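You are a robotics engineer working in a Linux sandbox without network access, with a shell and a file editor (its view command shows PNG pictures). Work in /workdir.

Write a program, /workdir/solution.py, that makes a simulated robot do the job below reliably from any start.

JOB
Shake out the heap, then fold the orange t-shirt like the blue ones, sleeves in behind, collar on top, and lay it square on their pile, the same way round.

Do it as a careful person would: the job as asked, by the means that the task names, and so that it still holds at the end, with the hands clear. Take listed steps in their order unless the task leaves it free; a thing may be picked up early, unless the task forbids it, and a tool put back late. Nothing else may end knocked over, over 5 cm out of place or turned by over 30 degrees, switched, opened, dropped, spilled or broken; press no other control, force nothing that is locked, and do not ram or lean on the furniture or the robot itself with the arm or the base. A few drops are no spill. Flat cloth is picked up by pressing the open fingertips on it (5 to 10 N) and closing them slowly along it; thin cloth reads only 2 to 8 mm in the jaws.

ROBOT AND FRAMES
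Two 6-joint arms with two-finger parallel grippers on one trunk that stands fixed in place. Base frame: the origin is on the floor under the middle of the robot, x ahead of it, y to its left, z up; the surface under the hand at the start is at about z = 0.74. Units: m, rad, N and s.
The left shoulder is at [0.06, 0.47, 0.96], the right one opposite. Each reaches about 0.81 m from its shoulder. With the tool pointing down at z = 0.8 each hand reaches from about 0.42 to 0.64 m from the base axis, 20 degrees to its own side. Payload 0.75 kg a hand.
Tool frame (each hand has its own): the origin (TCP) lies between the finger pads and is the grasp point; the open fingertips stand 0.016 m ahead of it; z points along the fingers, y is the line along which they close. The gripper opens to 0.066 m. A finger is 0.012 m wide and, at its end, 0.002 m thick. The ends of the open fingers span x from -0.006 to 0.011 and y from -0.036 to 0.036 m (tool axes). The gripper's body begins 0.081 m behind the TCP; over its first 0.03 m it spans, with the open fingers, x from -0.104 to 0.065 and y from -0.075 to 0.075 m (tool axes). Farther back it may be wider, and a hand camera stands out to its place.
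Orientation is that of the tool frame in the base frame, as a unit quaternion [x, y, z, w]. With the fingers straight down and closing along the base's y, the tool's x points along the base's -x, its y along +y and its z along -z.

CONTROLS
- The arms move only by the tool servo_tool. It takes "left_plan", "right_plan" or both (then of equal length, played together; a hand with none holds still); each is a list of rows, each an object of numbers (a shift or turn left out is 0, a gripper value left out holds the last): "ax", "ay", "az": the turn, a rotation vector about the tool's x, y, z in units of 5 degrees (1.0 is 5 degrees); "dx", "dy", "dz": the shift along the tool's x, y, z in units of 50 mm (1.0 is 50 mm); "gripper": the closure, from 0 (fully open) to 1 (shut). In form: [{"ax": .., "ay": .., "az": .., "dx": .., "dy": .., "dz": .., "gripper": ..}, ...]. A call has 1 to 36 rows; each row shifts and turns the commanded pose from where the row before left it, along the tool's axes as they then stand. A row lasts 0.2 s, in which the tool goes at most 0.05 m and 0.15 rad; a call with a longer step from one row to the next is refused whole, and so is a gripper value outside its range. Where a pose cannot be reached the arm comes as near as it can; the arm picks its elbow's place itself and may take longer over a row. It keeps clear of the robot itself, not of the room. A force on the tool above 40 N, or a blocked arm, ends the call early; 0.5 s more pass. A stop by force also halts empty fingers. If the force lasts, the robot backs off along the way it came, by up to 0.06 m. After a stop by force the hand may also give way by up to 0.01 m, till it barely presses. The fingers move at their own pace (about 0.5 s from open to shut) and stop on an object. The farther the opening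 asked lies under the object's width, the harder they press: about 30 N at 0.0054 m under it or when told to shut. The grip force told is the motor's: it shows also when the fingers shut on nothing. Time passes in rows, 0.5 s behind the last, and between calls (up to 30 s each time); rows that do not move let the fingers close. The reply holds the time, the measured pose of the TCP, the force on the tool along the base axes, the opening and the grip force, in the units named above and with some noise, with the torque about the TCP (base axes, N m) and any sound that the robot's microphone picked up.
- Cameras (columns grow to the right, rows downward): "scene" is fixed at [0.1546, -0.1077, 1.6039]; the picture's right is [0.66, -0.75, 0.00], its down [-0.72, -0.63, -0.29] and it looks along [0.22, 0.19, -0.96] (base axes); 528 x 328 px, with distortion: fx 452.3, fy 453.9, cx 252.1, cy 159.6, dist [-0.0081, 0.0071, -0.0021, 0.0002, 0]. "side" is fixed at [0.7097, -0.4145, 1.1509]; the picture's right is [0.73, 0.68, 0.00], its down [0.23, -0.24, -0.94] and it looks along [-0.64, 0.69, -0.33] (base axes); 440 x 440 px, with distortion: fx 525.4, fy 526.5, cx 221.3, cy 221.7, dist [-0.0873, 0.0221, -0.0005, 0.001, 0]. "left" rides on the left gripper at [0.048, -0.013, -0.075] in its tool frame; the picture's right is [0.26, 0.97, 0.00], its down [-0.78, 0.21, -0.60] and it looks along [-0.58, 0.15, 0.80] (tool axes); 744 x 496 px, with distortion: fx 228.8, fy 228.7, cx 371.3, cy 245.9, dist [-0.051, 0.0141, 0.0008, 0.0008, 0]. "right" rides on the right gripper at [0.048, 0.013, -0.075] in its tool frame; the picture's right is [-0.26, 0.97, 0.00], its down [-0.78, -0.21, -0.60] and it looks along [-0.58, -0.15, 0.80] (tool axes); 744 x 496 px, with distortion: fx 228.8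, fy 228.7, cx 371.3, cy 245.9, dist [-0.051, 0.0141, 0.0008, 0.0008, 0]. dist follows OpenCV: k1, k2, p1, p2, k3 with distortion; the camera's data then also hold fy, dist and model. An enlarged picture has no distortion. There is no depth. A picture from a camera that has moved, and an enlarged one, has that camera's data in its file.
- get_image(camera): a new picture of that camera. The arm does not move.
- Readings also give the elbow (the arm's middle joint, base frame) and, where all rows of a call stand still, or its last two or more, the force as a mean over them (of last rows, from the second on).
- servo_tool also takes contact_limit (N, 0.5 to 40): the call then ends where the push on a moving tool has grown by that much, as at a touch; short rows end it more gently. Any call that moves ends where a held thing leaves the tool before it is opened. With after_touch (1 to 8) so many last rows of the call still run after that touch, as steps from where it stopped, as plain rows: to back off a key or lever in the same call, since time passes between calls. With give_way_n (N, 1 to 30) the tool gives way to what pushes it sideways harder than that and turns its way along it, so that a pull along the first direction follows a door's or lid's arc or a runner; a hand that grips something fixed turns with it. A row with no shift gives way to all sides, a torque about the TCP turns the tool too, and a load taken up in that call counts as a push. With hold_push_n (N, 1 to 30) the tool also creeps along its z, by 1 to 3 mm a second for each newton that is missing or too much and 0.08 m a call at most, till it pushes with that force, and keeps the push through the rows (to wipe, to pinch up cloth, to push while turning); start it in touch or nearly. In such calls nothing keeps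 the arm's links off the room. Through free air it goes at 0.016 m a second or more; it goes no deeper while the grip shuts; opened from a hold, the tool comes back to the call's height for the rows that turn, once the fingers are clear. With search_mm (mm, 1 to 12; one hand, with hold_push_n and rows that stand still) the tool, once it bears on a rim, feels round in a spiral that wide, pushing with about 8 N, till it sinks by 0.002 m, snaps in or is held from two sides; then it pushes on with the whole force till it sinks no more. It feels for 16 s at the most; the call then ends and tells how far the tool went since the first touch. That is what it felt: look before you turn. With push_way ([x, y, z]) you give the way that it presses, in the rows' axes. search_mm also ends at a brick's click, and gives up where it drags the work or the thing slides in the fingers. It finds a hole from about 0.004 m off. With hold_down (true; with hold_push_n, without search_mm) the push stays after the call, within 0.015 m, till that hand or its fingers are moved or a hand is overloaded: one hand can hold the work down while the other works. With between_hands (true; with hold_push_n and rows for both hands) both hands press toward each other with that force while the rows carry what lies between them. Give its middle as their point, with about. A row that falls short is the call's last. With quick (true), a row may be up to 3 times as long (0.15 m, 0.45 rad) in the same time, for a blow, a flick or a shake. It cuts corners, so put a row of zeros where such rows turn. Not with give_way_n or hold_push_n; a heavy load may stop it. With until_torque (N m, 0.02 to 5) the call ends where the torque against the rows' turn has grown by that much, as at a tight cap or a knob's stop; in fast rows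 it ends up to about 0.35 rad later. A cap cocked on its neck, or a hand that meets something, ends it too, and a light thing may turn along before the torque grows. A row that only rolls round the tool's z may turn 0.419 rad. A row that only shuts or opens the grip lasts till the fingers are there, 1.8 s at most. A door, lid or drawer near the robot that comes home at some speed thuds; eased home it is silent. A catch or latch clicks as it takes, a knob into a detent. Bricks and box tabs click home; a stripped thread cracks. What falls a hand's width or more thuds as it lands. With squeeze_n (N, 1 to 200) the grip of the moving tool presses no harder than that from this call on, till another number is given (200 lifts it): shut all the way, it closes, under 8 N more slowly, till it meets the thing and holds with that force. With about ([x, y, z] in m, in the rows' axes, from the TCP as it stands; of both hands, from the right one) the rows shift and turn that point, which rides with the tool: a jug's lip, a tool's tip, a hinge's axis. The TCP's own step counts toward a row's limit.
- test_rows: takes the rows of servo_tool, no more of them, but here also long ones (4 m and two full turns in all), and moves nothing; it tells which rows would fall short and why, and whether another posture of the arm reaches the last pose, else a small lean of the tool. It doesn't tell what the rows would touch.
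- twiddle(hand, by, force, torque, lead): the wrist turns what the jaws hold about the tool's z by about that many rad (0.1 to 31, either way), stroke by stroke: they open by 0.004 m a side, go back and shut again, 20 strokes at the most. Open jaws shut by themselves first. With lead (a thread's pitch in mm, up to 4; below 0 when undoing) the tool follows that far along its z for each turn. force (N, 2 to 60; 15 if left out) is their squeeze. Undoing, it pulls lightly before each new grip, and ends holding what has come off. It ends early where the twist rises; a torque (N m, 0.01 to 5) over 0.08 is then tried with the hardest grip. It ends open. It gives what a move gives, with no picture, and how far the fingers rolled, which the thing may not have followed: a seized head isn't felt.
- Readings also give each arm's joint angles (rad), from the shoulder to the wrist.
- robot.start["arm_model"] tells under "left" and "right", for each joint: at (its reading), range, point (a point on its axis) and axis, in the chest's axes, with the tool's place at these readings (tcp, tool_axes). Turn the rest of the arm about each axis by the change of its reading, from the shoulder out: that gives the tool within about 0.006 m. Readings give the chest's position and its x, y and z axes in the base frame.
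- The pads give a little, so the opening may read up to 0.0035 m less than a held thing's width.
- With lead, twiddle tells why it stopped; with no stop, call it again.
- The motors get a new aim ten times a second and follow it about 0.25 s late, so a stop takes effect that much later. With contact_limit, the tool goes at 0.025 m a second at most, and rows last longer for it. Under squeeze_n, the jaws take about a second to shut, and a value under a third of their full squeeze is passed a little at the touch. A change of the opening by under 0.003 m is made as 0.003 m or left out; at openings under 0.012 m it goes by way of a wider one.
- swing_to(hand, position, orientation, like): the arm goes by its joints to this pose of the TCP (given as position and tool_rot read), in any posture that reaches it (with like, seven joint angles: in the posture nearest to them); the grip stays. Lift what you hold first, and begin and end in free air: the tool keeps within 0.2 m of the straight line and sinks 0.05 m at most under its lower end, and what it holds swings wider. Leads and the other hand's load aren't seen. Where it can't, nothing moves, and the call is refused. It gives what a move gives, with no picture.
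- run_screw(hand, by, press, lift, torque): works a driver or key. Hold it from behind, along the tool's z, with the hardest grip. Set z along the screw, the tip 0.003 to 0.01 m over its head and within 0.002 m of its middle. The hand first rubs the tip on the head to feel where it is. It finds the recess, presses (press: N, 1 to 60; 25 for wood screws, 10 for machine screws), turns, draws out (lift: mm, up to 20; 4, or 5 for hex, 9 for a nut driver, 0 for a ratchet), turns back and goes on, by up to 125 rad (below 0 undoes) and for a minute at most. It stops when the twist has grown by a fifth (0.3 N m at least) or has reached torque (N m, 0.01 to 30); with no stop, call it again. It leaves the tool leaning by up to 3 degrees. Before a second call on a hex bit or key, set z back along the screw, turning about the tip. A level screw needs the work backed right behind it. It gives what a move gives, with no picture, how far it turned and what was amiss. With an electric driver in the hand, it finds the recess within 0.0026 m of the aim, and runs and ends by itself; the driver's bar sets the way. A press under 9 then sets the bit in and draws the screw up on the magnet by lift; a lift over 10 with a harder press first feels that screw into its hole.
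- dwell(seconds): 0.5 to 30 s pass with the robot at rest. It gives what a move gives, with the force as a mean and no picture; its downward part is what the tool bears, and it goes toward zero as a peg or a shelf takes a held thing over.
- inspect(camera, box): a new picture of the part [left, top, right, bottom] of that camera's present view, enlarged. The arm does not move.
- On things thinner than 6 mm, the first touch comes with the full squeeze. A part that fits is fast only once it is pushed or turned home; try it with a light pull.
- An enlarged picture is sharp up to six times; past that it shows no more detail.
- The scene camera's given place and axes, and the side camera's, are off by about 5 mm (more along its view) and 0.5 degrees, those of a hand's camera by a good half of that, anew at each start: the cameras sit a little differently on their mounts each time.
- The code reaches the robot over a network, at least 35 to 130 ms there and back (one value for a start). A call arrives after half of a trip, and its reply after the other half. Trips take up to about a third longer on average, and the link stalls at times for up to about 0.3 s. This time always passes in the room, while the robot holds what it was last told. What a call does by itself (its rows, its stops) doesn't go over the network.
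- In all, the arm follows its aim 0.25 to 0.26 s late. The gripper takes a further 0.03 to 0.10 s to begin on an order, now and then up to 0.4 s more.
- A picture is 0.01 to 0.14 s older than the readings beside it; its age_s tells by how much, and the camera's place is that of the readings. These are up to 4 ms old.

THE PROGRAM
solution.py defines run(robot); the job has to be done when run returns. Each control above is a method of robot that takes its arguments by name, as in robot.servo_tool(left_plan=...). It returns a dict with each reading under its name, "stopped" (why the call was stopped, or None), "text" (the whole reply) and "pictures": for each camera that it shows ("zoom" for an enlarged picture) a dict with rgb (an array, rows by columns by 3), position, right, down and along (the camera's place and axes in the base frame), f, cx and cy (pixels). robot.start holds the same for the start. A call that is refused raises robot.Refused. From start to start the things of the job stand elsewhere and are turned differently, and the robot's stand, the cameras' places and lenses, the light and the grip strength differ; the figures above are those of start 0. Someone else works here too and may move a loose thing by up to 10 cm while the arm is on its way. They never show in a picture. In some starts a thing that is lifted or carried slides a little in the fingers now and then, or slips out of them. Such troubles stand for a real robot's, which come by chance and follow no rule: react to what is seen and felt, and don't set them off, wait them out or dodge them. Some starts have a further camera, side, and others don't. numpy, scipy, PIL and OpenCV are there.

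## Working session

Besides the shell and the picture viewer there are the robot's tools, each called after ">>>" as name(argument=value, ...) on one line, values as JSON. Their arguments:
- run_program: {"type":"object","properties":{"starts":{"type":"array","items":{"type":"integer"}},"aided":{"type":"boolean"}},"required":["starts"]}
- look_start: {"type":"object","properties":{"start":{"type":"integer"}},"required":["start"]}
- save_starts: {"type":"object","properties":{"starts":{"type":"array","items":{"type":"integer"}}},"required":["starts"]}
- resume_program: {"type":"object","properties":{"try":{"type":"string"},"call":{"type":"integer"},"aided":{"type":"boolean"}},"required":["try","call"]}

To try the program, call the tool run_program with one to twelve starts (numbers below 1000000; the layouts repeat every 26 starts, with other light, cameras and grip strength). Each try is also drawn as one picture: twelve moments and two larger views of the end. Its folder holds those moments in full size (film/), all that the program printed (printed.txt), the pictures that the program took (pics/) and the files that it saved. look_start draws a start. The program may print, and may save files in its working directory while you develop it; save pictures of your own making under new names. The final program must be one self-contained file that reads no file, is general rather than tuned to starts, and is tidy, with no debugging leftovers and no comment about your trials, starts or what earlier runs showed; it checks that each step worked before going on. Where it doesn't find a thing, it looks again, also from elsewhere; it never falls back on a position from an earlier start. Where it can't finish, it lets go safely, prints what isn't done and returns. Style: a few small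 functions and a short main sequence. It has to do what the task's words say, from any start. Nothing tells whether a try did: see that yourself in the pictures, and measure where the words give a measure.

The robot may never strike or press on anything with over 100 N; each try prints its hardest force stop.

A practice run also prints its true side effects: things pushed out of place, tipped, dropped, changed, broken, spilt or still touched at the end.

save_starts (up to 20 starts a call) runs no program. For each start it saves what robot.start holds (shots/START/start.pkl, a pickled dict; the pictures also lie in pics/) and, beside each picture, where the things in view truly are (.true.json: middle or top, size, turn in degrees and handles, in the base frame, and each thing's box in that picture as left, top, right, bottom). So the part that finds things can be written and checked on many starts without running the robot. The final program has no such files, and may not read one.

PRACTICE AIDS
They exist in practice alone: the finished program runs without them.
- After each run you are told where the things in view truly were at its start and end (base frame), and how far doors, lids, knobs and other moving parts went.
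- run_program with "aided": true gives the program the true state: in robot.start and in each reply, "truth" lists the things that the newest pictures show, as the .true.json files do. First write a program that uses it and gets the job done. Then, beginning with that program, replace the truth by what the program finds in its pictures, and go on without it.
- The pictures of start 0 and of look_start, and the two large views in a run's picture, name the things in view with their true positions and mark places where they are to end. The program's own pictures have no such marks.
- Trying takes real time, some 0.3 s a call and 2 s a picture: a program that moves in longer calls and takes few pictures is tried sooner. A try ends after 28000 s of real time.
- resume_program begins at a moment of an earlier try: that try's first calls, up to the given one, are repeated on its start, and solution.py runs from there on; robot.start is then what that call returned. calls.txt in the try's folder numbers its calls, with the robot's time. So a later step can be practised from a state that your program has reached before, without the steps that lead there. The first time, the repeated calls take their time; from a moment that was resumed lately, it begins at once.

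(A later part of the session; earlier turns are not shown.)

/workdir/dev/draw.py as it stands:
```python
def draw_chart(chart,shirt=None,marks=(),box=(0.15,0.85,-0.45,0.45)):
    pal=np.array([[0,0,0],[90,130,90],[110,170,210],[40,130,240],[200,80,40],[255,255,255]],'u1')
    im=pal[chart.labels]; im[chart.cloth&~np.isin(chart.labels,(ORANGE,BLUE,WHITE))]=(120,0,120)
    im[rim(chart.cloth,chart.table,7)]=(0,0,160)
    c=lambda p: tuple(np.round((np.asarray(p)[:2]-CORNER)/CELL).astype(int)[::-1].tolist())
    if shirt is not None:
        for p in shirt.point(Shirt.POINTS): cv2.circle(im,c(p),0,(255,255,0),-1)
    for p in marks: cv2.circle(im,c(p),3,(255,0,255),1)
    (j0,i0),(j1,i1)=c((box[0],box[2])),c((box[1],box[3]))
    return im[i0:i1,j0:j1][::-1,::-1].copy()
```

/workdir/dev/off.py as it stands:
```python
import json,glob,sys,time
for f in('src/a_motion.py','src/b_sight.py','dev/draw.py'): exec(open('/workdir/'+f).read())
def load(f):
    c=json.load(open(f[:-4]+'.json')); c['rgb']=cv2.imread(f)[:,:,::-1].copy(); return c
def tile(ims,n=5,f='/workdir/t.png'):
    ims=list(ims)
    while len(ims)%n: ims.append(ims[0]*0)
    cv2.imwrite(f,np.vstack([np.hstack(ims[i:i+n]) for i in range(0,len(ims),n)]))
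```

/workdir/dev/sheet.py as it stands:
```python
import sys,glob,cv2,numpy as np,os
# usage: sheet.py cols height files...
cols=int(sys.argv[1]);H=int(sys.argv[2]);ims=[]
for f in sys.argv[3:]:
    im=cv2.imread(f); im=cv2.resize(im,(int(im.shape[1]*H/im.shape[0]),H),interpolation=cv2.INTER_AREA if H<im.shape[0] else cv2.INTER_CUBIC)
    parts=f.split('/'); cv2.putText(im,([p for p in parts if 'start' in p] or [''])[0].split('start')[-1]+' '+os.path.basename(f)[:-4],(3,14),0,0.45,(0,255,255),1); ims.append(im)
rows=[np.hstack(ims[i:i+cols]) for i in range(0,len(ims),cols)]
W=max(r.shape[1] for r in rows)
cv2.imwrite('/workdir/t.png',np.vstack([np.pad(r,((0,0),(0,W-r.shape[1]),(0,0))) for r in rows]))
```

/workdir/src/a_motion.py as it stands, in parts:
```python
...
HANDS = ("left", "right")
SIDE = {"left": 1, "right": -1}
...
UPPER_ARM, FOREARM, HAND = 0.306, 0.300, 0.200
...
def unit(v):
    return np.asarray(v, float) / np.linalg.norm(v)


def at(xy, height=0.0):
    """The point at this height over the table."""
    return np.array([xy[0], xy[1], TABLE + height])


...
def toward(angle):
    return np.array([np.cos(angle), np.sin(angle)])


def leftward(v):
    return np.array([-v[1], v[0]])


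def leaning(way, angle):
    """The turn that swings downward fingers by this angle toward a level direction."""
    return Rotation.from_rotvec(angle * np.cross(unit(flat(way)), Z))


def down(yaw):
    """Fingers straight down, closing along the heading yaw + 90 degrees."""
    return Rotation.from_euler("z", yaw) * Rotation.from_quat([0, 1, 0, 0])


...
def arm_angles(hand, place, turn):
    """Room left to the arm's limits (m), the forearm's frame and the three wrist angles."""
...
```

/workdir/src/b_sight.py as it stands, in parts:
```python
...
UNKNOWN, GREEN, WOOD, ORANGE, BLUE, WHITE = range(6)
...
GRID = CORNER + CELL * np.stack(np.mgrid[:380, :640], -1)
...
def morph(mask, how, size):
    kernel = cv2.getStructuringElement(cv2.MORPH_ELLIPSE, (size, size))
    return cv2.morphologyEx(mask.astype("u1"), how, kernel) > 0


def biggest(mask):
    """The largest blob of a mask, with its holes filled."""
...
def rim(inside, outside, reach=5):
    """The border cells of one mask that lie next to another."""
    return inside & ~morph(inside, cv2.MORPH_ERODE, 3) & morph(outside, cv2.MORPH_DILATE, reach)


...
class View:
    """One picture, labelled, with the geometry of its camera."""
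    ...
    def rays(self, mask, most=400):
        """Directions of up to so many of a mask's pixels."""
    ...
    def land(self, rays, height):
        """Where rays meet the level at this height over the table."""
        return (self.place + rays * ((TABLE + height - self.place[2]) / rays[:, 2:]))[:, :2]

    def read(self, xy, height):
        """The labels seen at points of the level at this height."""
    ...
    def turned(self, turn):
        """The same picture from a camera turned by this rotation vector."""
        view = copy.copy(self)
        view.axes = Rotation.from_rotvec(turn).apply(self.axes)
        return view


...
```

View /workdir/t.png

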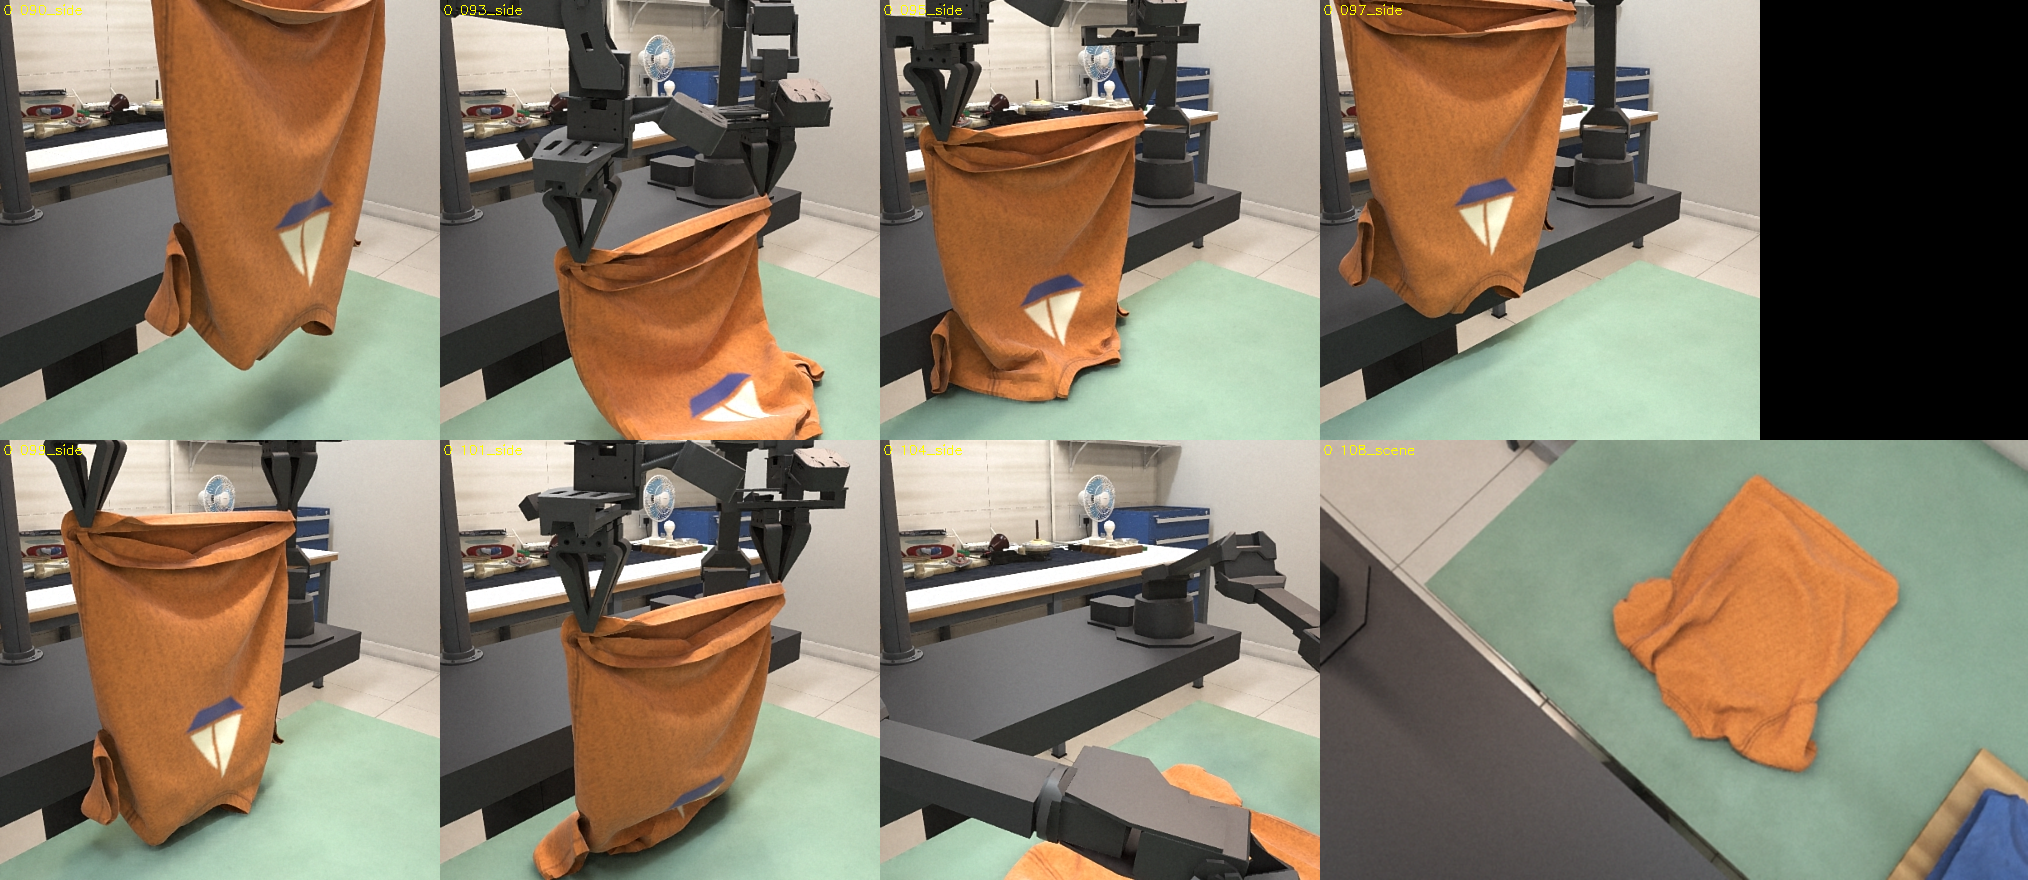

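```bash
cd /workdir; for f in dev/e9.py dev/e10.py dev/e11.py dev/e12.py; do echo "#### $f"; cat $f; done; python3 dev/sheet.py 3 400 $(ls runs/013_start0/pics/*scene.png | tail -1) $(ls runs/016_start0/pics/*zoom*.png runs/016_start0/pics/*scene.png| sort | tail -4) runs/023_start0/pics/072_scene.png
```

```text
#### dev/e9.py
def run(robot):
    b=Bot0(robot); o,u,v=shirt_frame(b); oc=np.array(b.tee['own_corners'])[:,:2]
    W=0.092
    for own,kh,sl in(('right',1,np.array([0.552,-0.205])),('left',0,np.array([0.535,0.185]))):
        s=SIDE[own]; oth=OTHER[own]
        hem=oc[kh]+0.025*v-s*0.013*u
        pinch2(b,{own:(sl,az(v),0),oth:(hem,az(v),0)})
        mir=lambda p: p+2*(s*W-(p-o)@u)*u
        fold_arc(b,{own:mir(sl),oth:mir(hem)},lift=0.85,zend=TABLE+0.03)
        b.pic('scene')
        up_out(b,HANDS); clear(b)
    oc=np.array(b.tee['own_corners'])[:,:2]
    P={h:o+0.02*v+SIDE[h]*0.07*u for h in HANDS}
    say(P)
#### dev/e10.py
def run(robot):
    b=Bot0(robot); oc=np.array(b.tee['own_corners'])[:,:2]
    W=0.0945; y0=0.012
    for h,cuff,tilt,slide in(('right',np.array([0.522,-0.200]),0.0,0),('left',np.array([0.525,0.208]),0.6,0.028)):
        s=SIDE[h]; inw=np.array([0,-s]); mir=lambda p: np.array([p[0],2*(y0+s*W)-p[1]])
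        edge_grab(b,h,cuff,inw,tilt,slide=slide); flip_to(b,h,mir(cuff)+s*np.array([0,0.02]),inw,tilt,-0.3); up_out(b,[h]); away(b,h); b.pic('scene')
        oc=np.array(b.tee['own_corners'])[:,:2]; e=oc[0 if h=='left' else 1]+[0.02,0]
        edge_grab(b,h,e,inw,tilt,slide=slide); flip_to(b,h,mir(e)+s*np.array([0,0.02]),inw,tilt,-0.5); up_out(b,[h]); away(b,h); b.pic('scene')
#### dev/e11.py
def run(robot):
    b=Bot0(robot)
    two_edge(b,{'left':(0.266,0.095),'right':(0.255,-0.075)},[1,0])
    b.pic('scene')
    y={h:b.pose(h)[0][1] for h in HANDS}; R0={h:b.cmd[h][1] for h in HANDS}
    x0=0.265; x1=0.635; keys=[]
    for t in np.linspace(0,1,13)[1:]:
        pts={h:np.array([x0+(x1-x0)*(1-np.cos(np.pi*t))/2,y[h],TABLE+0.02+0.02*t+0.15*np.sin(np.pi*t)]) for h in HANDS}
        keys.append(key(pts,R0))
    b.go(*keys,tag='half'); b.pic('scene'); up_out(b,HANDS); clear(b)
#### dev/e12.py
def run(robot):
    b=Bot0(robot); h='right'
    e=np.array([0.455,0.0]); g=0.25; out=0.012
    for t in np.radians(np.arange(0,40,3)):
        R=orient(np.pi/2,t,np.pi/2)
        p=P3(e,TABLE+tip_drop(R))+[0.033*(1-g)+0.001-out,0,0]-R.apply([0,0,0.016])*[1,1,0]
        if margin(h,p,R)>0.012: break
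    say('tilt',t)
    b.go({h:(p+0.09*Z,R,g)},{h:(p+0.035*Z,None,None),'step':0.03},tag='hover'); b.pic(h)
    E=(p-b.pose(h)[0])*[1,1,0]
    b.go({h:(p+E-0.003*Z,None,None),'n':3},tag='press'); b.pic(h); shut(b,[h],g); b.pic(h)
    R1=orient(np.pi/2)
    b.go({h:(p+[0.05,-0.02,0.10],None,None),'step':0.03},{h:([0.52,-0.10,1.0],near_R(h,[0.52,-0.1,1.0],R1),None),'step':0.035},{h:([0.45,-0.2,1.05],R1,None)},tag='lift')
    b.pic('side'); b.pic('scene'); say(b.tee)
    y=-0.495; near=0.413-0.1145
    b.go({h:([0.45,-0.3,1.06],orient(0),None),'turn':0.2 if 0 else 0.14},{h:([0.50,y,1.06],orient(-np.pi/2),None)},tag='over')
    b.go({h:([0.52,y,1.03],None,None)},{h:([near+0.06,y,0.86],None,None),'step':0.035},{h:([near+0.012,y,0.82],None,None),'step':0.025},tag='lay')
    b.pic(h)
    b.go({h:(None,None,0.3),'n':2},tag='open'); b.pic(h)
    b.go({h:(b.cmd[h][0]+0.08*Z,None,None),'step':0.03},{h:([0.42,y+0.05,1.08],orient(0),0.0)},tag='look'); b.pic(h); say(b.tee)ls: cannot access 'runs/016_start0/pics/*zoom*.png': No such file or directory
```

View /workdir/t.png

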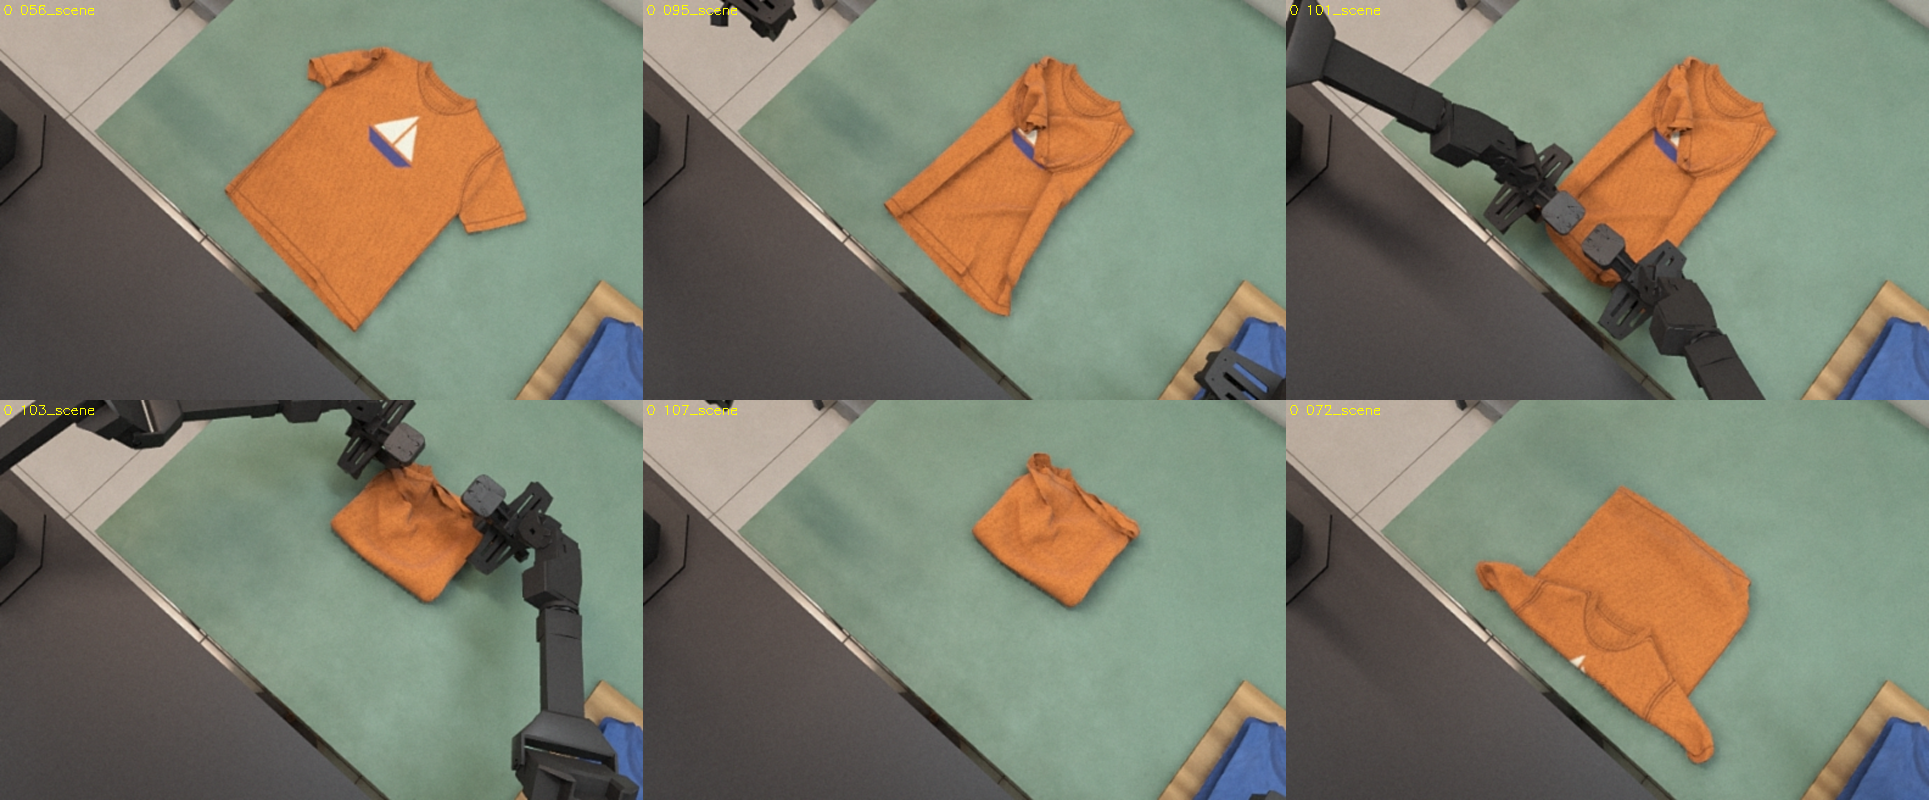

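```bash
cd /workdir; cat dev/rect.py dev/e15.py dev/e16.py; ls runs/020_start9/pics runs/021_start20/pics | grep png | tr '\n' ' '; python3 dev/sheet.py 4 300 $(ls runs/021_start20/pics/*right.png | tail -8) $(ls runs/018_start0/pics/*right.png | tail -8)
```

```text
import sys,json,cv2,numpy as np
sys.path.insert(0,'/workdir/dev')
from topv import project,top
def load(f):
    c=json.load(open(f[:-4]+'.json')); c['rgb']=cv2.imread(f)[:,:,::-1].copy(); return c
def grid(a,res,x1,y1):
    a=a[:,:,::-1].copy()
    for k in range(-10,11):
        r=int(round((x1-k*.1)/res)); c=int(round((y1-k*.1)/res))
        cv2.line(a,(0,r),(a.shape[1],r),(90,90,90),1); cv2.line(a,(c,0),(c,a.shape[0]),(90,90,90),1)
        cv2.putText(a,f'{k/10}',(0,r-2),0,.4,(0,255,255)); cv2.putText(a,f'{k/10}',(c+2,12),0,.4,(0,255,255))
    return a
if __name__=='__main__':
    res=float(sys.argv[1]); x0,x1,y0,y1=map(float,sys.argv[2].split(','))
    ims=[grid(top(load(f),res,x0,x1,y0,y1,z=0.745),res,x1,y1) for f in sys.argv[3:]]
    n=max(1,min(len(ims),1900//ims[0].shape[1]))
    while len(ims)%n: ims.append(ims[0]*0)
    cv2.imwrite('/workdir/t.png',np.vstack([np.hstack(ims[i:i+n]) for i in range(0,len(ims),n)]))
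import json
def run(robot):
    b=Bot0(robot); rng=np.random.default_rng(1); D=[]
    def rec():
        for h in HANDS:
            p,R=b.cmd[h]; pm,Rm=b.pose(h)
            D.append(dict(h=h,p=list(p),q=list(R.as_quat()),pm=list(pm),qm=list(Rm.as_quat()),j=b.r[h+'_joint angles'],F=b.r[h+'_ft_force']))
    for k in range(8):
        P={h:np.array([rng.uniform(.3,.6),SIDE[h]*rng.uniform(.16,.3),0.93]) for h in HANDS}
        R={h:orient(rng.uniform(-1.2,1.2)) for h in HANDS}
        b.go(key({h:P[h]+0.05*Z for h in HANDS},R)); rec()
        b.go(key(P,R)); rec()
        for i in range(3):
            P={h:P[h]+rng.normal(0,.012,3) for h in HANDS}; b.go(key(P,R)); rec()
    json.dump(D,open('joints.json','w'))
    # looks at the middle
    def look(h,cam,tgt,yaw):
        d=unit(np.array(tgt)-cam); t=np.arccos(-d[2]); R=orient(yaw,t-0.1,az(d)); return (np.array(cam)-R.apply([0.048,0,-0.075]),R,0.0)
    b.go({h:look(h,[0.47,0.42*SIDE[h],1.2],[0.47,0.1*SIDE[h],0.74],-SIDE[h]*np.pi/2) for h in HANDS}); b.pic('scene'); b.pic('left'); b.pic('right')
    b.go({h:look(h,[0.47,0.42*SIDE[h],1.2],[0.47,0.1*SIDE[h],0.74],SIDE[h]*np.pi/2*0) for h in HANDS}); b.pic('scene'); b.pic('left'); b.pic('right')
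    for p,yaw in(([0.48,-0.5,1.10],0),([0.48,-0.5,0.95],0),([0.48,-0.40,1.0],0),([0.48,-0.6,1.0],0),([0.42,-0.5,1.05],1.57),([0.42,-0.5,1.05],-1.57)):
        b.go({'right':(p,orient(yaw),0.0)}); b.pic('right')
def run(robot):
    b=Bot0(robot); h='right'
    T=np.array([0.44,-0.52,0.76])
    for tilt,tow,yaw,d in((0,0,1.57,.3),(0,0,0,.33),(25,90,0,.33),(45,90,0,.35),(56,90,0,.3),(56,90,0,.12),(25,-90,0,.33),(45,-90,0,.3),(30,0,0,.33),(-20,0,0,.3),(0,0,-1.57,.3),(0,0,0,.33)):
        R=orient(yaw,np.radians(tilt),np.radians(tow)); look=R.apply(unit([-0.2,0,1])); p=T-(d+0.075)*look-R.apply([0.048,0.013,-0.075])
        if margin(h,p,R)<0.005: say('skip',tilt,tow); continue
        b.go({h:(p,R,0.0)}); b.pic(h); say('J',b.r['right_joint angles'])
000_left.png 000_right.png 000_scene.png 000_side.png 050_scene.png 051_left.png 052_right.png 054_scene.png 055_left.png 056_right.png 058_right.png 060_right.png 062_right.png 065_right.png 067_right.png 070_right.png 000_left.png 000_right.png 000_scene.png 000_side.png 002_right.png 005_right.png 007_right.png 009_right.png 012_right.png 014_right.png 016_right.png 019_right.png 021_right.png 
```

View /workdir/t.png

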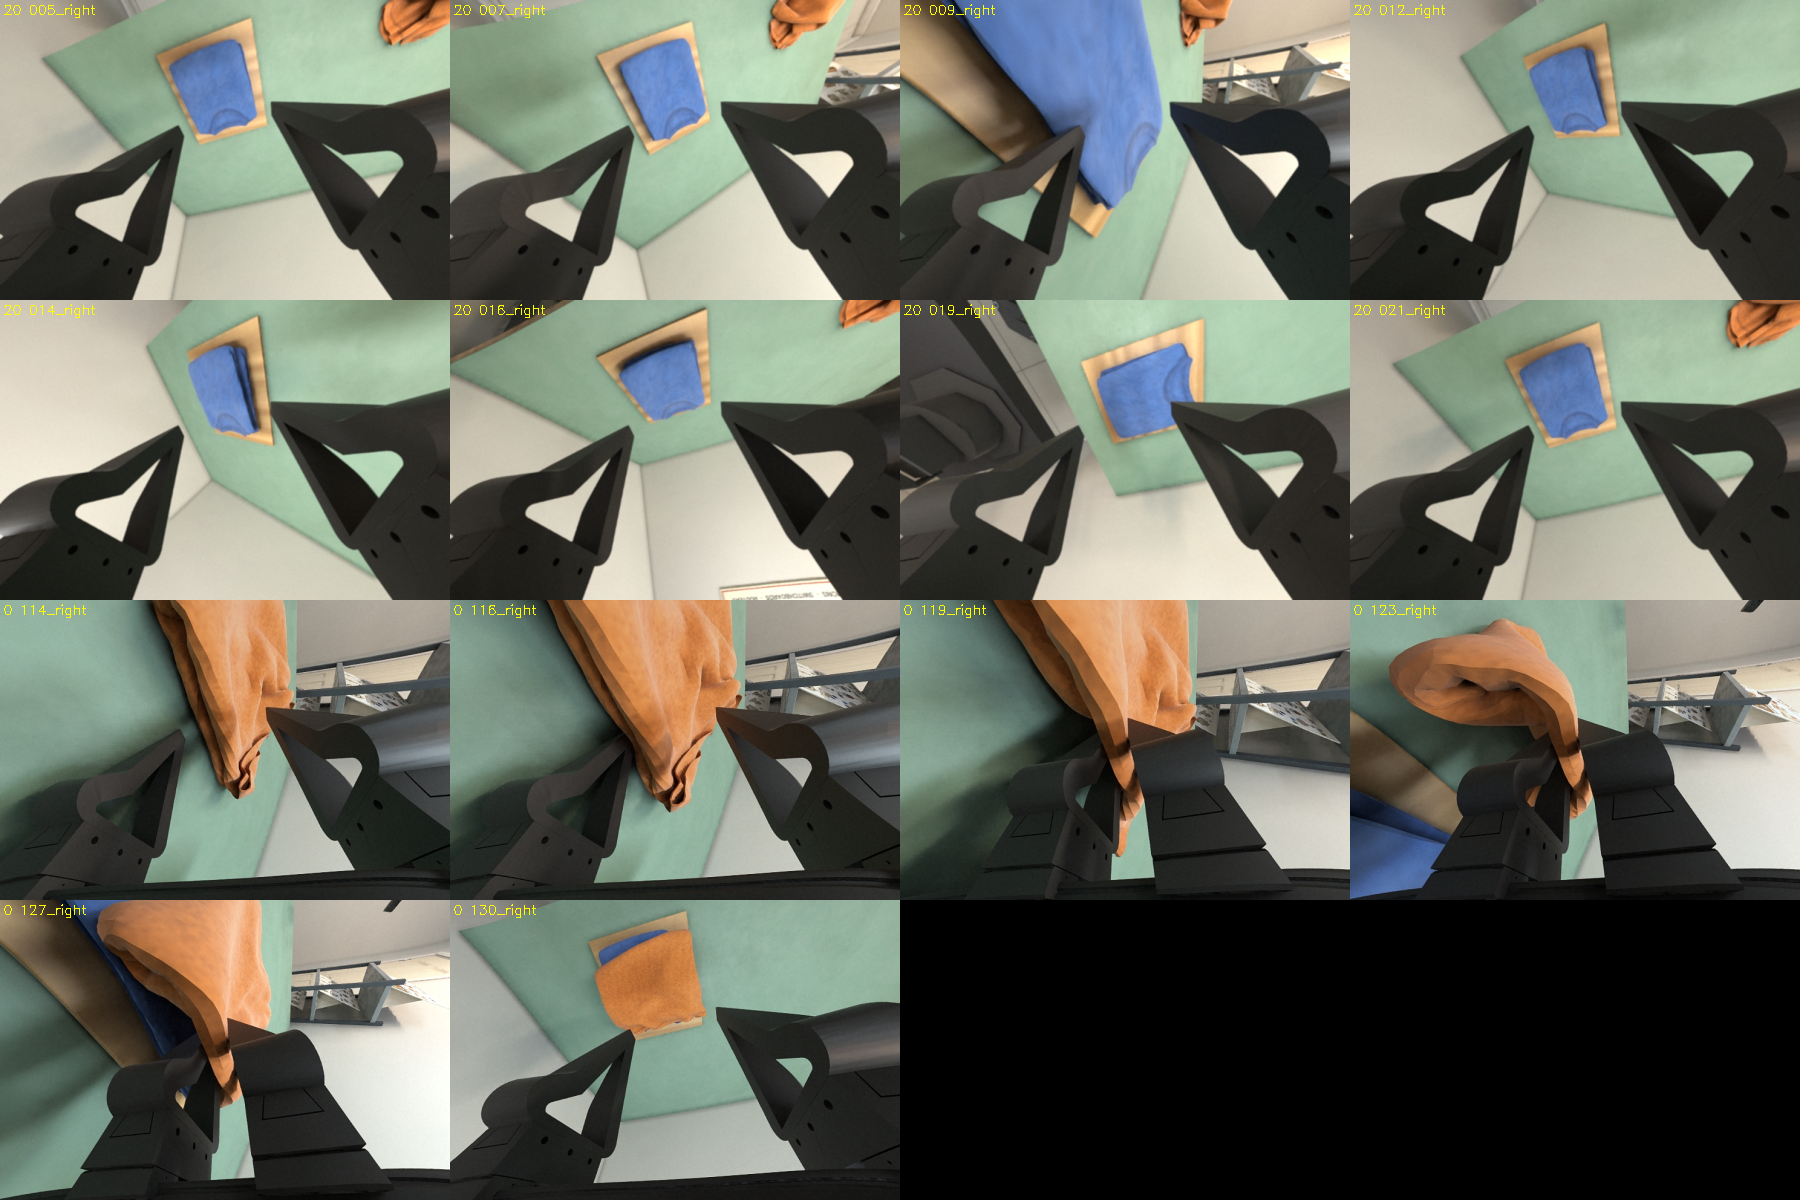

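```bash
cd /workdir; ls runs/021_start20/pics/*true* | head -2; cat > dev/pile_off.py <<'E'
exec(open('/workdir/dev/off.py').read())
CAM=np.array([0.048,0.013,-0.075]); AX=np.array([[-0.26,0.97,0.0],[-0.78,-0.21,-0.60],[-0.58,-0.15,0.80]])
def tool_pose(v):
    R=Rotation.align_vectors(v.axes,AX)[0]; return v.place-R.apply(CAM),R
def corrected(v,pose,off,move):
    p,R=pose; fore=arm_angles('right',p,R)[1].apply(Z); z=R.apply(Z)
    rv=off[0]*fore+off[1]*z+off[2]*unit(np.cross(fore,z))
    w=v.turned(rv)
    if move:
        c=p-HAND*z*move; w.place=c+Rotation.from_rotvec(rv).apply(v.place-c)
    return w
def box_distance(pts,b):
    d=np.abs((pts-b[:2])@np.array([toward(b[2]),leftward(toward(b[2]))]).T)-b[3:5]
    return d.max(1)
def fit(views,move):
    poses=[tool_pose(v) for v in views]; rays=[]
    for v in views:
        blob=biggest(morph(np.isin(v.labels,(WOOD,BLUE)),cv2.MORPH_CLOSE,5)&morph(biggest(v.labels==BLUE),cv2.MORPH_DILATE,81))
        rays.append(v.rays(rim(blob,v.labels==GREEN,5)&morph(v.labels==WOOD,cv2.MORPH_DILATE,3)&~morph(v.labels==BLUE,cv2.MORPH_DILATE,5)))
    pts=views[0].land(rays[0],0.006); (c,s,a)=cv2.minAreaRect(pts.astype('f4'))
    x0=np.r_[c,np.radians(a),np.array(s)/2,0,0,0]
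    def mis(x):
        r=[]
        for v,po,ra in zip(views,poses,rays):
            w=corrected(v,po,x[5:],move); T=w.axes.T@np.linalg.inv(v.axes.T)
            r.append(box_distance(w.land(ra@T.T,0.006),x)/0.002)
        return np.r_[np.concatenate(r),x[5:]/[0.02,0.02,0.003]]
    x=least_squares(lambda x:mis(x)/3,x0,loss='soft_l1',x_scale=0.01).x
    x=least_squares(mis,x,loss='cauchy',x_scale=0.01).x
    return x,[corrected(v,po,x[5:],move) for v,po in zip(views,poses)]
if __name__=='__main__':
  for s in (2,18,20,23):
    d=f'/workdir/runs/021_start{s}/pics/'; fs=sorted(glob.glob(d+'*right.png'))[1:]
    tr={}
    for f in glob.glob(f'/workdir/shots/{s}/pics/*true.json')+glob.glob(d+'*true.json'):
        for t in json.load(open(f))['things']: tr[(t['name'],t['centre'][2])]=t
    B=[t for k,t in tr.items() if 'board' in k[0]]
    print(s,[(k[0][:8],t['centre'],t.get('turn_deg',t.get('turn'))) for k,t in tr.items() if 'orange' not in k[0]])
    V=[View(load(f)) for f in fs]
    for ids in([0],[1],[2],[0,1],[0,2],[1,4],[0,1,2,4]):
        for move in(0,1):
            x,W=fit([V[i] for i in ids],move)
            blue=np.all([w.read(GRID,0.04)==BLUE for w in W[:1]],0); r=cv2.minAreaRect(GRID[biggest(blue)].astype('f4'))
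            print('  ',ids,move,np.round(x[:2],3),round(np.degrees(x[2])%90,1),np.round(2*x[3:5],3),np.degrees(x[5:]).round(1),'blue',np.round(r[0],3),np.round(r[1],3),round(r[2],1))
E
python3 dev/pile_off.py
```

```text
2 [('folded b', [0.415, -0.613, 0.779], None), ('folded b', [0.425, -0.609, 0.758], None), ('pile boa', [0.42, -0.608, 0.744], None)]
   [0] 0 [ 0.458 -0.531] 51.2 [0.076 0.317] [-0.   0.5  0. ] blue [ 0.419 -0.595] [0.17  0.215] 88.5
   [0] 1 [ 0.459 -0.526] 51.2 [0.076 0.314] [0.6 0.3 0. ] blue [ 0.419 -0.59 ] [0.17  0.215] 88.5
   [1] 0 [ 0.422 -0.606] 89.1 [0.236 0.277] [-1.6 -0.   0. ] blue [ 0.414 -0.609] [0.178 0.212] 90.0
   [1] 1 [ 0.421 -0.609] 89.1 [0.236 0.277] [-1.6 -0.   0. ] blue [ 0.414 -0.612] [0.18  0.212] 90.0
   [2] 0 [ 0.422 -0.612] 89.0 [0.236 0.277] [-2.3  0.2  0. ] blue [ 0.414 -0.616] [0.214 0.18 ] 1.4
   [2] 1 [ 0.419 -0.615] 89.1 [0.236 0.276] [-2.3  0.2  0. ] blue [ 0.411 -0.617] [0.18  0.212] 90.0
   [0, 1] 0 [ 0.424 -0.606] 89.3 [0.233 0.278] [-1.5 -0.1 -0.1] blue [ 0.419 -0.606] [0.167 0.212] 90.0
   [0, 1] 1 [ 0.422 -0.604] 86.5 [0.235 0.278] [-1.   2.7 -0.2] blue [ 0.416 -0.601] [0.169 0.216] 85.6
   [0, 2] 0 [ 0.422 -0.61 ] 88.5 [0.237 0.277] [-1.9  0.9  0.1] blue [ 0.416 -0.608] [0.17  0.215] 88.5
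   [0, 2] 1 [ 0.422 -0.611] 87.9 [0.237 0.277] [-1.6  1.6 -0. ] blue [ 0.415 -0.608] [0.17  0.216] 87.1
   [1, 4] 0 [ 0.416 -0.607] 89.5 [0.237 0.276] [-2.  -0.3  0.7] blue [ 0.41 -0.61] [0.215 0.18 ] 0.0
   [1, 4] 1 [ 0.416 -0.608] 89.5 [0.236 0.276] [-1.6 -0.3  0.6] blue [ 0.409 -0.61 ] [0.212 0.18 ] 0.0
   [0, 1, 2, 4] 0 [ 0.417 -0.61 ] 88.2 [0.277 0.237] [-2.2  1.1  0.6] blue [ 0.412 -0.609] [0.168 0.214] 88.5
   [0, 1, 2, 4] 1 [ 0.415 -0.609] 85.8 [0.277 0.237] [-1.6  3.5  0.4] blue [ 0.409 -0.606] [0.17  0.216] 85.5
18 [('folded b', [0.408, -0.513, 0.779], None), ('folded b', [0.418, -0.513, 0.758], None), ('pile boa', [0.414, -0.509, 0.744], None)]
   [0] 0 [ 0.418 -0.505] 86.7 [0.24  0.281] [3.7 0.1 0. ] blue [ 0.411 -0.507] [0.183 0.219] 87.3
   [0] 1 [ 0.419 -0.498] 86.7 [0.239 0.278] [3.7 0.1 0. ] blue [ 0.414 -0.502] [0.18  0.217] 90.0
   [1] 0 [ 0.413 -0.509] 86.2 [0.237 0.278] [3.3 0.  0. ] blue [ 0.405 -0.512] [0.18  0.216] 87.8
   [1] 1 [ 0.414 -0.502] 86.2 [0.237 0.278] [3.3 0.  0. ] blue [ 0.407 -0.506] [0.179 0.215] 88.5
   [2] 0 [ 0.409 -0.513] 86.7 [0.235 0.275] [ 2.7 -0.1  0. ] blue [ 0.401 -0.514] [0.186 0.212] 87.1
   [2] 1 [ 0.412 -0.509] 86.8 [0.236 0.276] [ 2.7 -0.1  0. ] blue [ 0.405 -0.512] [0.187 0.212] 88.5
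   [0, 1] 0 [ 0.411 -0.515] 88.0 [0.237 0.276] [ 2.3 -1.9  0.2] blue [ 0.406 -0.517] [0.217 0.18 ] 0.0
   [0, 1] 1 [ 0.414 -0.507] 88.3 [0.237 0.274] [ 2.9 -2.   0.1] blue [ 0.41  -0.509] [0.215 0.178] 0.0
   [0, 2] 0 [ 0.417 -0.5  ] 87.1 [0.241 0.281] [ 4.4 -0.2  0.2] blue [ 0.41  -0.502] [0.185 0.221] 87.3
   [0, 2] 1 [ 0.415 -0.501] 87.8 [0.238 0.278] [ 3.4 -1.1  0.3] blue [ 0.408 -0.503] [0.18  0.217] 88.4
   [1, 4] 0 [ 0.414 -0.503] 0.9 [0.237 0.278] [ 3.5 -4.7 -0.1] blue [ 0.407 -0.508] [0.216 0.179] 2.9
   [1, 4] 1 [ 0.412 -0.506] 1.9 [0.237 0.279] [ 2.9 -5.6  0. ] blue [ 0.405 -0.509] [0.216 0.18 ] 3.1
   [0, 1, 2, 4] 0 [ 0.416 -0.506] 88.2 [0.238 0.279] [ 3.6 -1.8 -0.2] blue [ 0.41 -0.51] [0.18 0.22] 90.0
   [0, 1, 2, 4] 1 [ 0.415 -0.506] 88.7 [0.237 0.276] [ 2.9 -2.4  0. ] blue [ 0.41  -0.507] [0.215 0.18 ] -0.0
20 [('folded b', [0.463, -0.558, 0.779], None), ('folded b', [0.473, -0.554, 0.758], None), ('pile boa', [0.468, -0.553, 0.744], None)]
   [0] 0 [ 0.469 -0.557] 2.4 [0.279 0.239] [1.6 0.  0. ] blue [ 0.461 -0.561] [0.216 0.179] 4.8
   [0] 1 [ 0.47  -0.553] 2.4 [0.278 0.238] [1.7 0.  0. ] blue [ 0.462 -0.557] [0.215 0.179] 4.4
   [1] 0 [ 0.465 -0.548] 2.1 [0.278 0.237] [ 1.7 -0.  -0. ] blue [ 0.457 -0.553] [0.215 0.18 ] 4.4
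   [1] 1 [ 0.466 -0.545] 2.1 [0.278 0.237] [ 1.7 -0.  -0. ] blue [ 0.458 -0.549] [0.215 0.179] 3.3
   [2] 0 [ 0.461 -0.553] 1.9 [0.277 0.235] [0.9 0.4 0. ] blue [ 0.451 -0.556] [0.213 0.182] 3.1
   [2] 1 [ 0.462 -0.551] 1.9 [0.277 0.236] [0.9 0.4 0. ] blue [ 0.452 -0.556] [0.213 0.182] 4.5
   [0, 1] 0 [ 0.507 -0.576] 86.8 [0.296 0.242] [ 0.9  6.1 -5.7] blue [ 0.499 -0.577] [0.183 0.219] 88.5
   [0, 1] 1 [ 0.491 -0.565] 80.3 [0.286 0.239] [ 1.7 12.2 -3.1] blue [ 0.483 -0.565] [0.181 0.216] 81.3
   [0, 2] 0 [ 0.478 -0.545] 89.2 [0.284 0.241] [ 3.8  3.1 -0.8] blue [ 0.471 -0.549] [0.182 0.217] 90.0
   [0, 2] 1 [ 0.477 -0.545] 87.6 [0.28  0.239] [ 2.9  4.8 -0.7] blue [ 0.47  -0.549] [0.177 0.215] 90.0
   [1, 4] 0 [ 0.463 -0.548] 89.7 [0.278 0.237] [2.2 2.4 0.1] blue [ 0.455 -0.551] [0.177 0.215] 90.0
   [1, 4] 1 [ 0.464 -0.546] 89.7 [0.278 0.238] [1.8 2.4 0.1] blue [ 0.456 -0.549] [0.177 0.213] 90.0
   [0, 1, 2, 4] 0 [ 0.467 -0.547] 3.2 [0.28  0.238] [ 1.6 -0.9  0. ] blue [ 0.461 -0.561] [0.217 0.179] 5.4
   [0, 1, 2, 4] 1 [ 0.464 -0.551] 83.6 [0.283 0.237] [2.  8.6 0.1] blue [ 0.459 -0.555] [0.179 0.216] 85.4
23 [('folded b', [0.416, -0.509, 0.779], None), ('folded b', [0.427, -0.504, 0.758], None), ('pile boa', [0.421, -0.504, 0.744], None)]
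   [0] 0 [ 0.415 -0.507] 6.0 [0.279 0.239] [ 0.2 -0.1 -0.1] blue [ 0.409 -0.509] [0.218 0.181] 6.3
   [0] 1 [ 0.415 -0.506] 6.0 [0.279 0.239] [ 0.2 -0.1 -0.1] blue [ 0.409 -0.509] [0.218 0.181] 6.3
   [1] 0 [ 0.411 -0.502] 5.6 [0.278 0.239] [-0.2 -0.  -0.1] blue [ 0.405 -0.507] [0.215 0.18 ] 7.1
   [1] 1 [ 0.411 -0.502] 5.6 [0.278 0.239] [-0.2 -0.  -0.1] blue [ 0.405 -0.507] [0.215 0.18 ] 7.1
   [2] 0 [ 0.408 -0.506] 5.5 [0.277 0.237] [-1.5  0.4  0. ] blue [ 0.401 -0.511] [0.214 0.187] 7.5
   [2] 1 [ 0.406 -0.508] 5.5 [0.277 0.237] [-1.5  0.4  0. ] blue [ 0.399 -0.511] [0.214 0.186] 5.7
   [0, 1] 0 [ 0.445 -0.512] 1.0 [0.276 0.239] [-0.1  4.2 -3.6] blue [ 0.437 -0.515] [0.216 0.18 ] 2.9
   [0, 1] 1 [ 0.435 -0.51 ] 86.0 [0.276 0.238] [-0.3  9.4 -1.9] blue [ 0.428 -0.511] [0.18  0.216] 87.4
   [0, 2] 0 [ 0.431 -0.498] 2.1 [0.281 0.242] [ 1.4  3.8 -1.4] blue [ 0.424 -0.502] [0.218 0.183] 3.0
   [0, 2] 1 [ 0.432 -0.501] 0.1 [0.279 0.24 ] [ 0.7  5.8 -1.4] blue [ 0.425 -0.502] [0.18  0.215] 90.0
   [1, 4] 0 [ 0.419 -0.505] 0.4 [0.279 0.239] [ 0.3  4.9 -0.8] blue [ 0.412 -0.509] [0.215 0.18 ] 1.5
   [1, 4] 1 [ 0.42  -0.501] 89.9 [0.278 0.238] [ 0.2  5.4 -0.6] blue [ 0.414 -0.504] [0.183 0.212] 90.0
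   [0, 1, 2, 4] 0 [ 0.42  -0.506] 0.4 [0.278 0.239] [ 0.1  5.  -0.9] blue [ 0.421 -0.507] [0.18  0.217] 90.0
   [0, 1, 2, 4] 1 [ 0.424 -0.501] 86.6 [0.277 0.239] [ 0.3  8.7 -0.7] blue [ 0.42  -0.504] [0.18  0.217] 87.6ls: cannot access 'runs/021_start20/pics/*true*': No such file or directory
```

```bash
cd /workdir; cat > /tmp/k.py <<'E'
exec(open('/workdir/dev/off.py').read())
for hand in HANDS:
  for yaw in (0,np.pi):
    R0=leaning(-SIDE[hand]*Y,np.radians(56))*down(yaw); out=[]
    for t,(x,h) in zip(np.linspace(0,1,5),((0.29,0.035),(0.29,0.12),(0.30,0.19),(0.45,0.16),(0.60,0.03))):
        R=R0*Rotation.from_rotvec([0,0,-SIDE[hand]*np.pi*t]); r,f,a=arm_angles(hand,at([x,0.07*SIDE[hand]],h),R); out.append((round(r,3),np.round(a,2).tolist()))
    print(hand,yaw,out)
hand='right'
for yaw in (0,np.pi):
    R=leaning(Y,np.radians(56))*down(yaw)
    print([(round(arm_angles(hand,at(p,h),R)[0],3),np.round(arm_angles(hand,at(p,h),R)[2],2).tolist()) for p,h in(((0.5,-0.08),0.035),((0.6,-0.08),0.035),((0.42,-0.3),0.13),((0.42,-0.68),0.08),((0.52,-0.68),0.08),((0.52,-0.6),0.08))])
E
python3 /tmp/k.py; sed -i 's/for ids in(.*):/for ids in([2,4],[1,2,4],[1,4]):/; s/for move in(0,1)/for move in(0,)/; s/GRID,0.04/GRID,0.03/' dev/pile_off.py; python3 dev/pile_off.py
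```

```text
left 0 [(np.float64(0.119), [-2.13, 0.75, 1.21]), (np.float64(0.173), [-1.87, 0.65, 0.08]), (np.float64(0.208), [-1.53, 0.64, -1.1]), (np.float64(0.133), [-1.28, 0.84, -2.03]), (np.float64(-0.017), [-1.07, 1.05, -3.07])]
left 3.141592653589793 [(np.float64(0.119), [-2.13, 0.75, -1.93]), (np.float64(-0.011), [-1.87, 0.65, -3.06]), (np.float64(0.191), [-1.53, 0.64, 2.04]), (np.float64(0.133), [-1.28, 0.84, 1.11]), (np.float64(-0.017), [-1.07, 1.05, 0.07])]
right 0 [(np.float64(0.119), [2.13, 0.75, -1.21]), (np.float64(0.173), [1.87, 0.65, -0.08]), (np.float64(0.208), [1.53, 0.64, 1.1]), (np.float64(0.133), [1.28, 0.84, 2.03]), (np.float64(-0.017), [1.07, 1.05, 3.07])]
right 3.141592653589793 [(np.float64(0.119), [2.13, 0.75, 1.93]), (np.float64(-0.011), [1.87, 0.65, 3.06]), (np.float64(0.191), [1.53, 0.64, -2.04]), (np.float64(0.133), [1.28, 0.84, -1.11]), (np.float64(-0.017), [1.07, 1.05, -0.07])]
[(np.float64(0.059), [1.37, 0.85, -0.54]), (np.float64(-0.009), [1.08, 1.05, -0.11]), (np.float64(0.166), [1.18, 1.12, -0.79]), (np.float64(0.065), [0.62, 1.75, -0.95]), (np.float64(-0.001), [0.76, 1.95, -0.63]), (np.float64(0.047), [0.78, 1.7, -0.73])]
[(np.float64(0.059), [1.37, 0.85, 2.61]), (np.float64(-0.009), [1.08, 1.05, 3.03]), (np.float64(0.13), [1.18, 1.12, 2.35]), (np.float64(0.065), [0.62, 1.75, 2.19]), (np.float64(-0.001), [0.76, 1.95, 2.52]), (np.float64(0.047), [0.78, 1.7, 2.41])]
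2 [('folded b', [0.415, -0.613, 0.779], None), ('folded b', [0.425, -0.609, 0.758], None), ('pile boa', [0.42, -0.608, 0.744], None)]
   [2, 4] 0 [ 0.42  -0.609] 0.6 [0.237 0.277] [-2.6 -1.3  0.6] blue [ 0.415 -0.611] [0.221 0.186] 2.7
   [1, 2, 4] 0 [ 0.418 -0.611] 89.3 [0.238 0.276] [-2.5 -0.1  0.5] blue [ 0.411 -0.616] [0.22  0.187] 1.4
   [1, 4] 0 [ 0.416 -0.607] 89.5 [0.237 0.276] [-2.  -0.3  0.7] blue [ 0.411 -0.612] [0.185 0.217] 90.0
18 [('folded b', [0.408, -0.513, 0.779], None), ('folded b', [0.418, -0.513, 0.758], None), ('pile boa', [0.414, -0.509, 0.744], None)]
   [2, 4] 0 [ 0.416 -0.506] 86.9 [0.238 0.28 ] [ 3.9 -0.4 -0.2] blue [ 0.41  -0.503] [0.195 0.222] 88.6
   [1, 2, 4] 0 [ 0.415 -0.506] 88.8 [0.237 0.279] [ 3.6 -2.4 -0.1] blue [ 0.407 -0.507] [0.185 0.22 ] 90.0
   [1, 4] 0 [ 0.414 -0.503] 0.9 [0.237 0.278] [ 3.5 -4.7 -0.1] blue [ 0.408 -0.506] [0.222 0.185] 1.5
20 [('folded b', [0.463, -0.558, 0.779], None), ('folded b', [0.473, -0.554, 0.758], None), ('pile boa', [0.468, -0.553, 0.744], None)]
   [2, 4] 0 [ 0.464 -0.549] 0.3 [0.278 0.238] [2. 2. 0.] blue [ 0.457 -0.55 ] [0.221 0.189] 2.9
   [1, 2, 4] 0 [ 0.464 -0.549] 90.0 [0.278 0.238] [2.1 2.2 0. ] blue [ 0.459 -0.554] [0.222 0.182] 0.0
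   [1, 4] 0 [ 0.463 -0.548] 89.7 [0.278 0.237] [2.2 2.4 0.1] blue [ 0.458 -0.554] [0.221 0.184] 1.3
23 [('folded b', [0.416, -0.509, 0.779], None), ('folded b', [0.427, -0.504, 0.758], None), ('pile boa', [0.421, -0.504, 0.744], None)]
   [2, 4] 0 [ 0.42  -0.506] 1.7 [0.279 0.24 ] [-0.1  3.9 -0.9] blue [ 0.414 -0.504] [0.222 0.194] 2.9
   [1, 2, 4] 0 [ 0.42  -0.506] 0.6 [0.279 0.239] [ 0.1  4.9 -0.9] blue [ 0.413 -0.509] [0.222 0.185] 1.5
   [1, 4] 0 [ 0.419 -0.505] 0.4 [0.279 0.239] [ 0.3  4.9 -0.8] blue [ 0.413 -0.508] [0.222 0.185] 1.4
```

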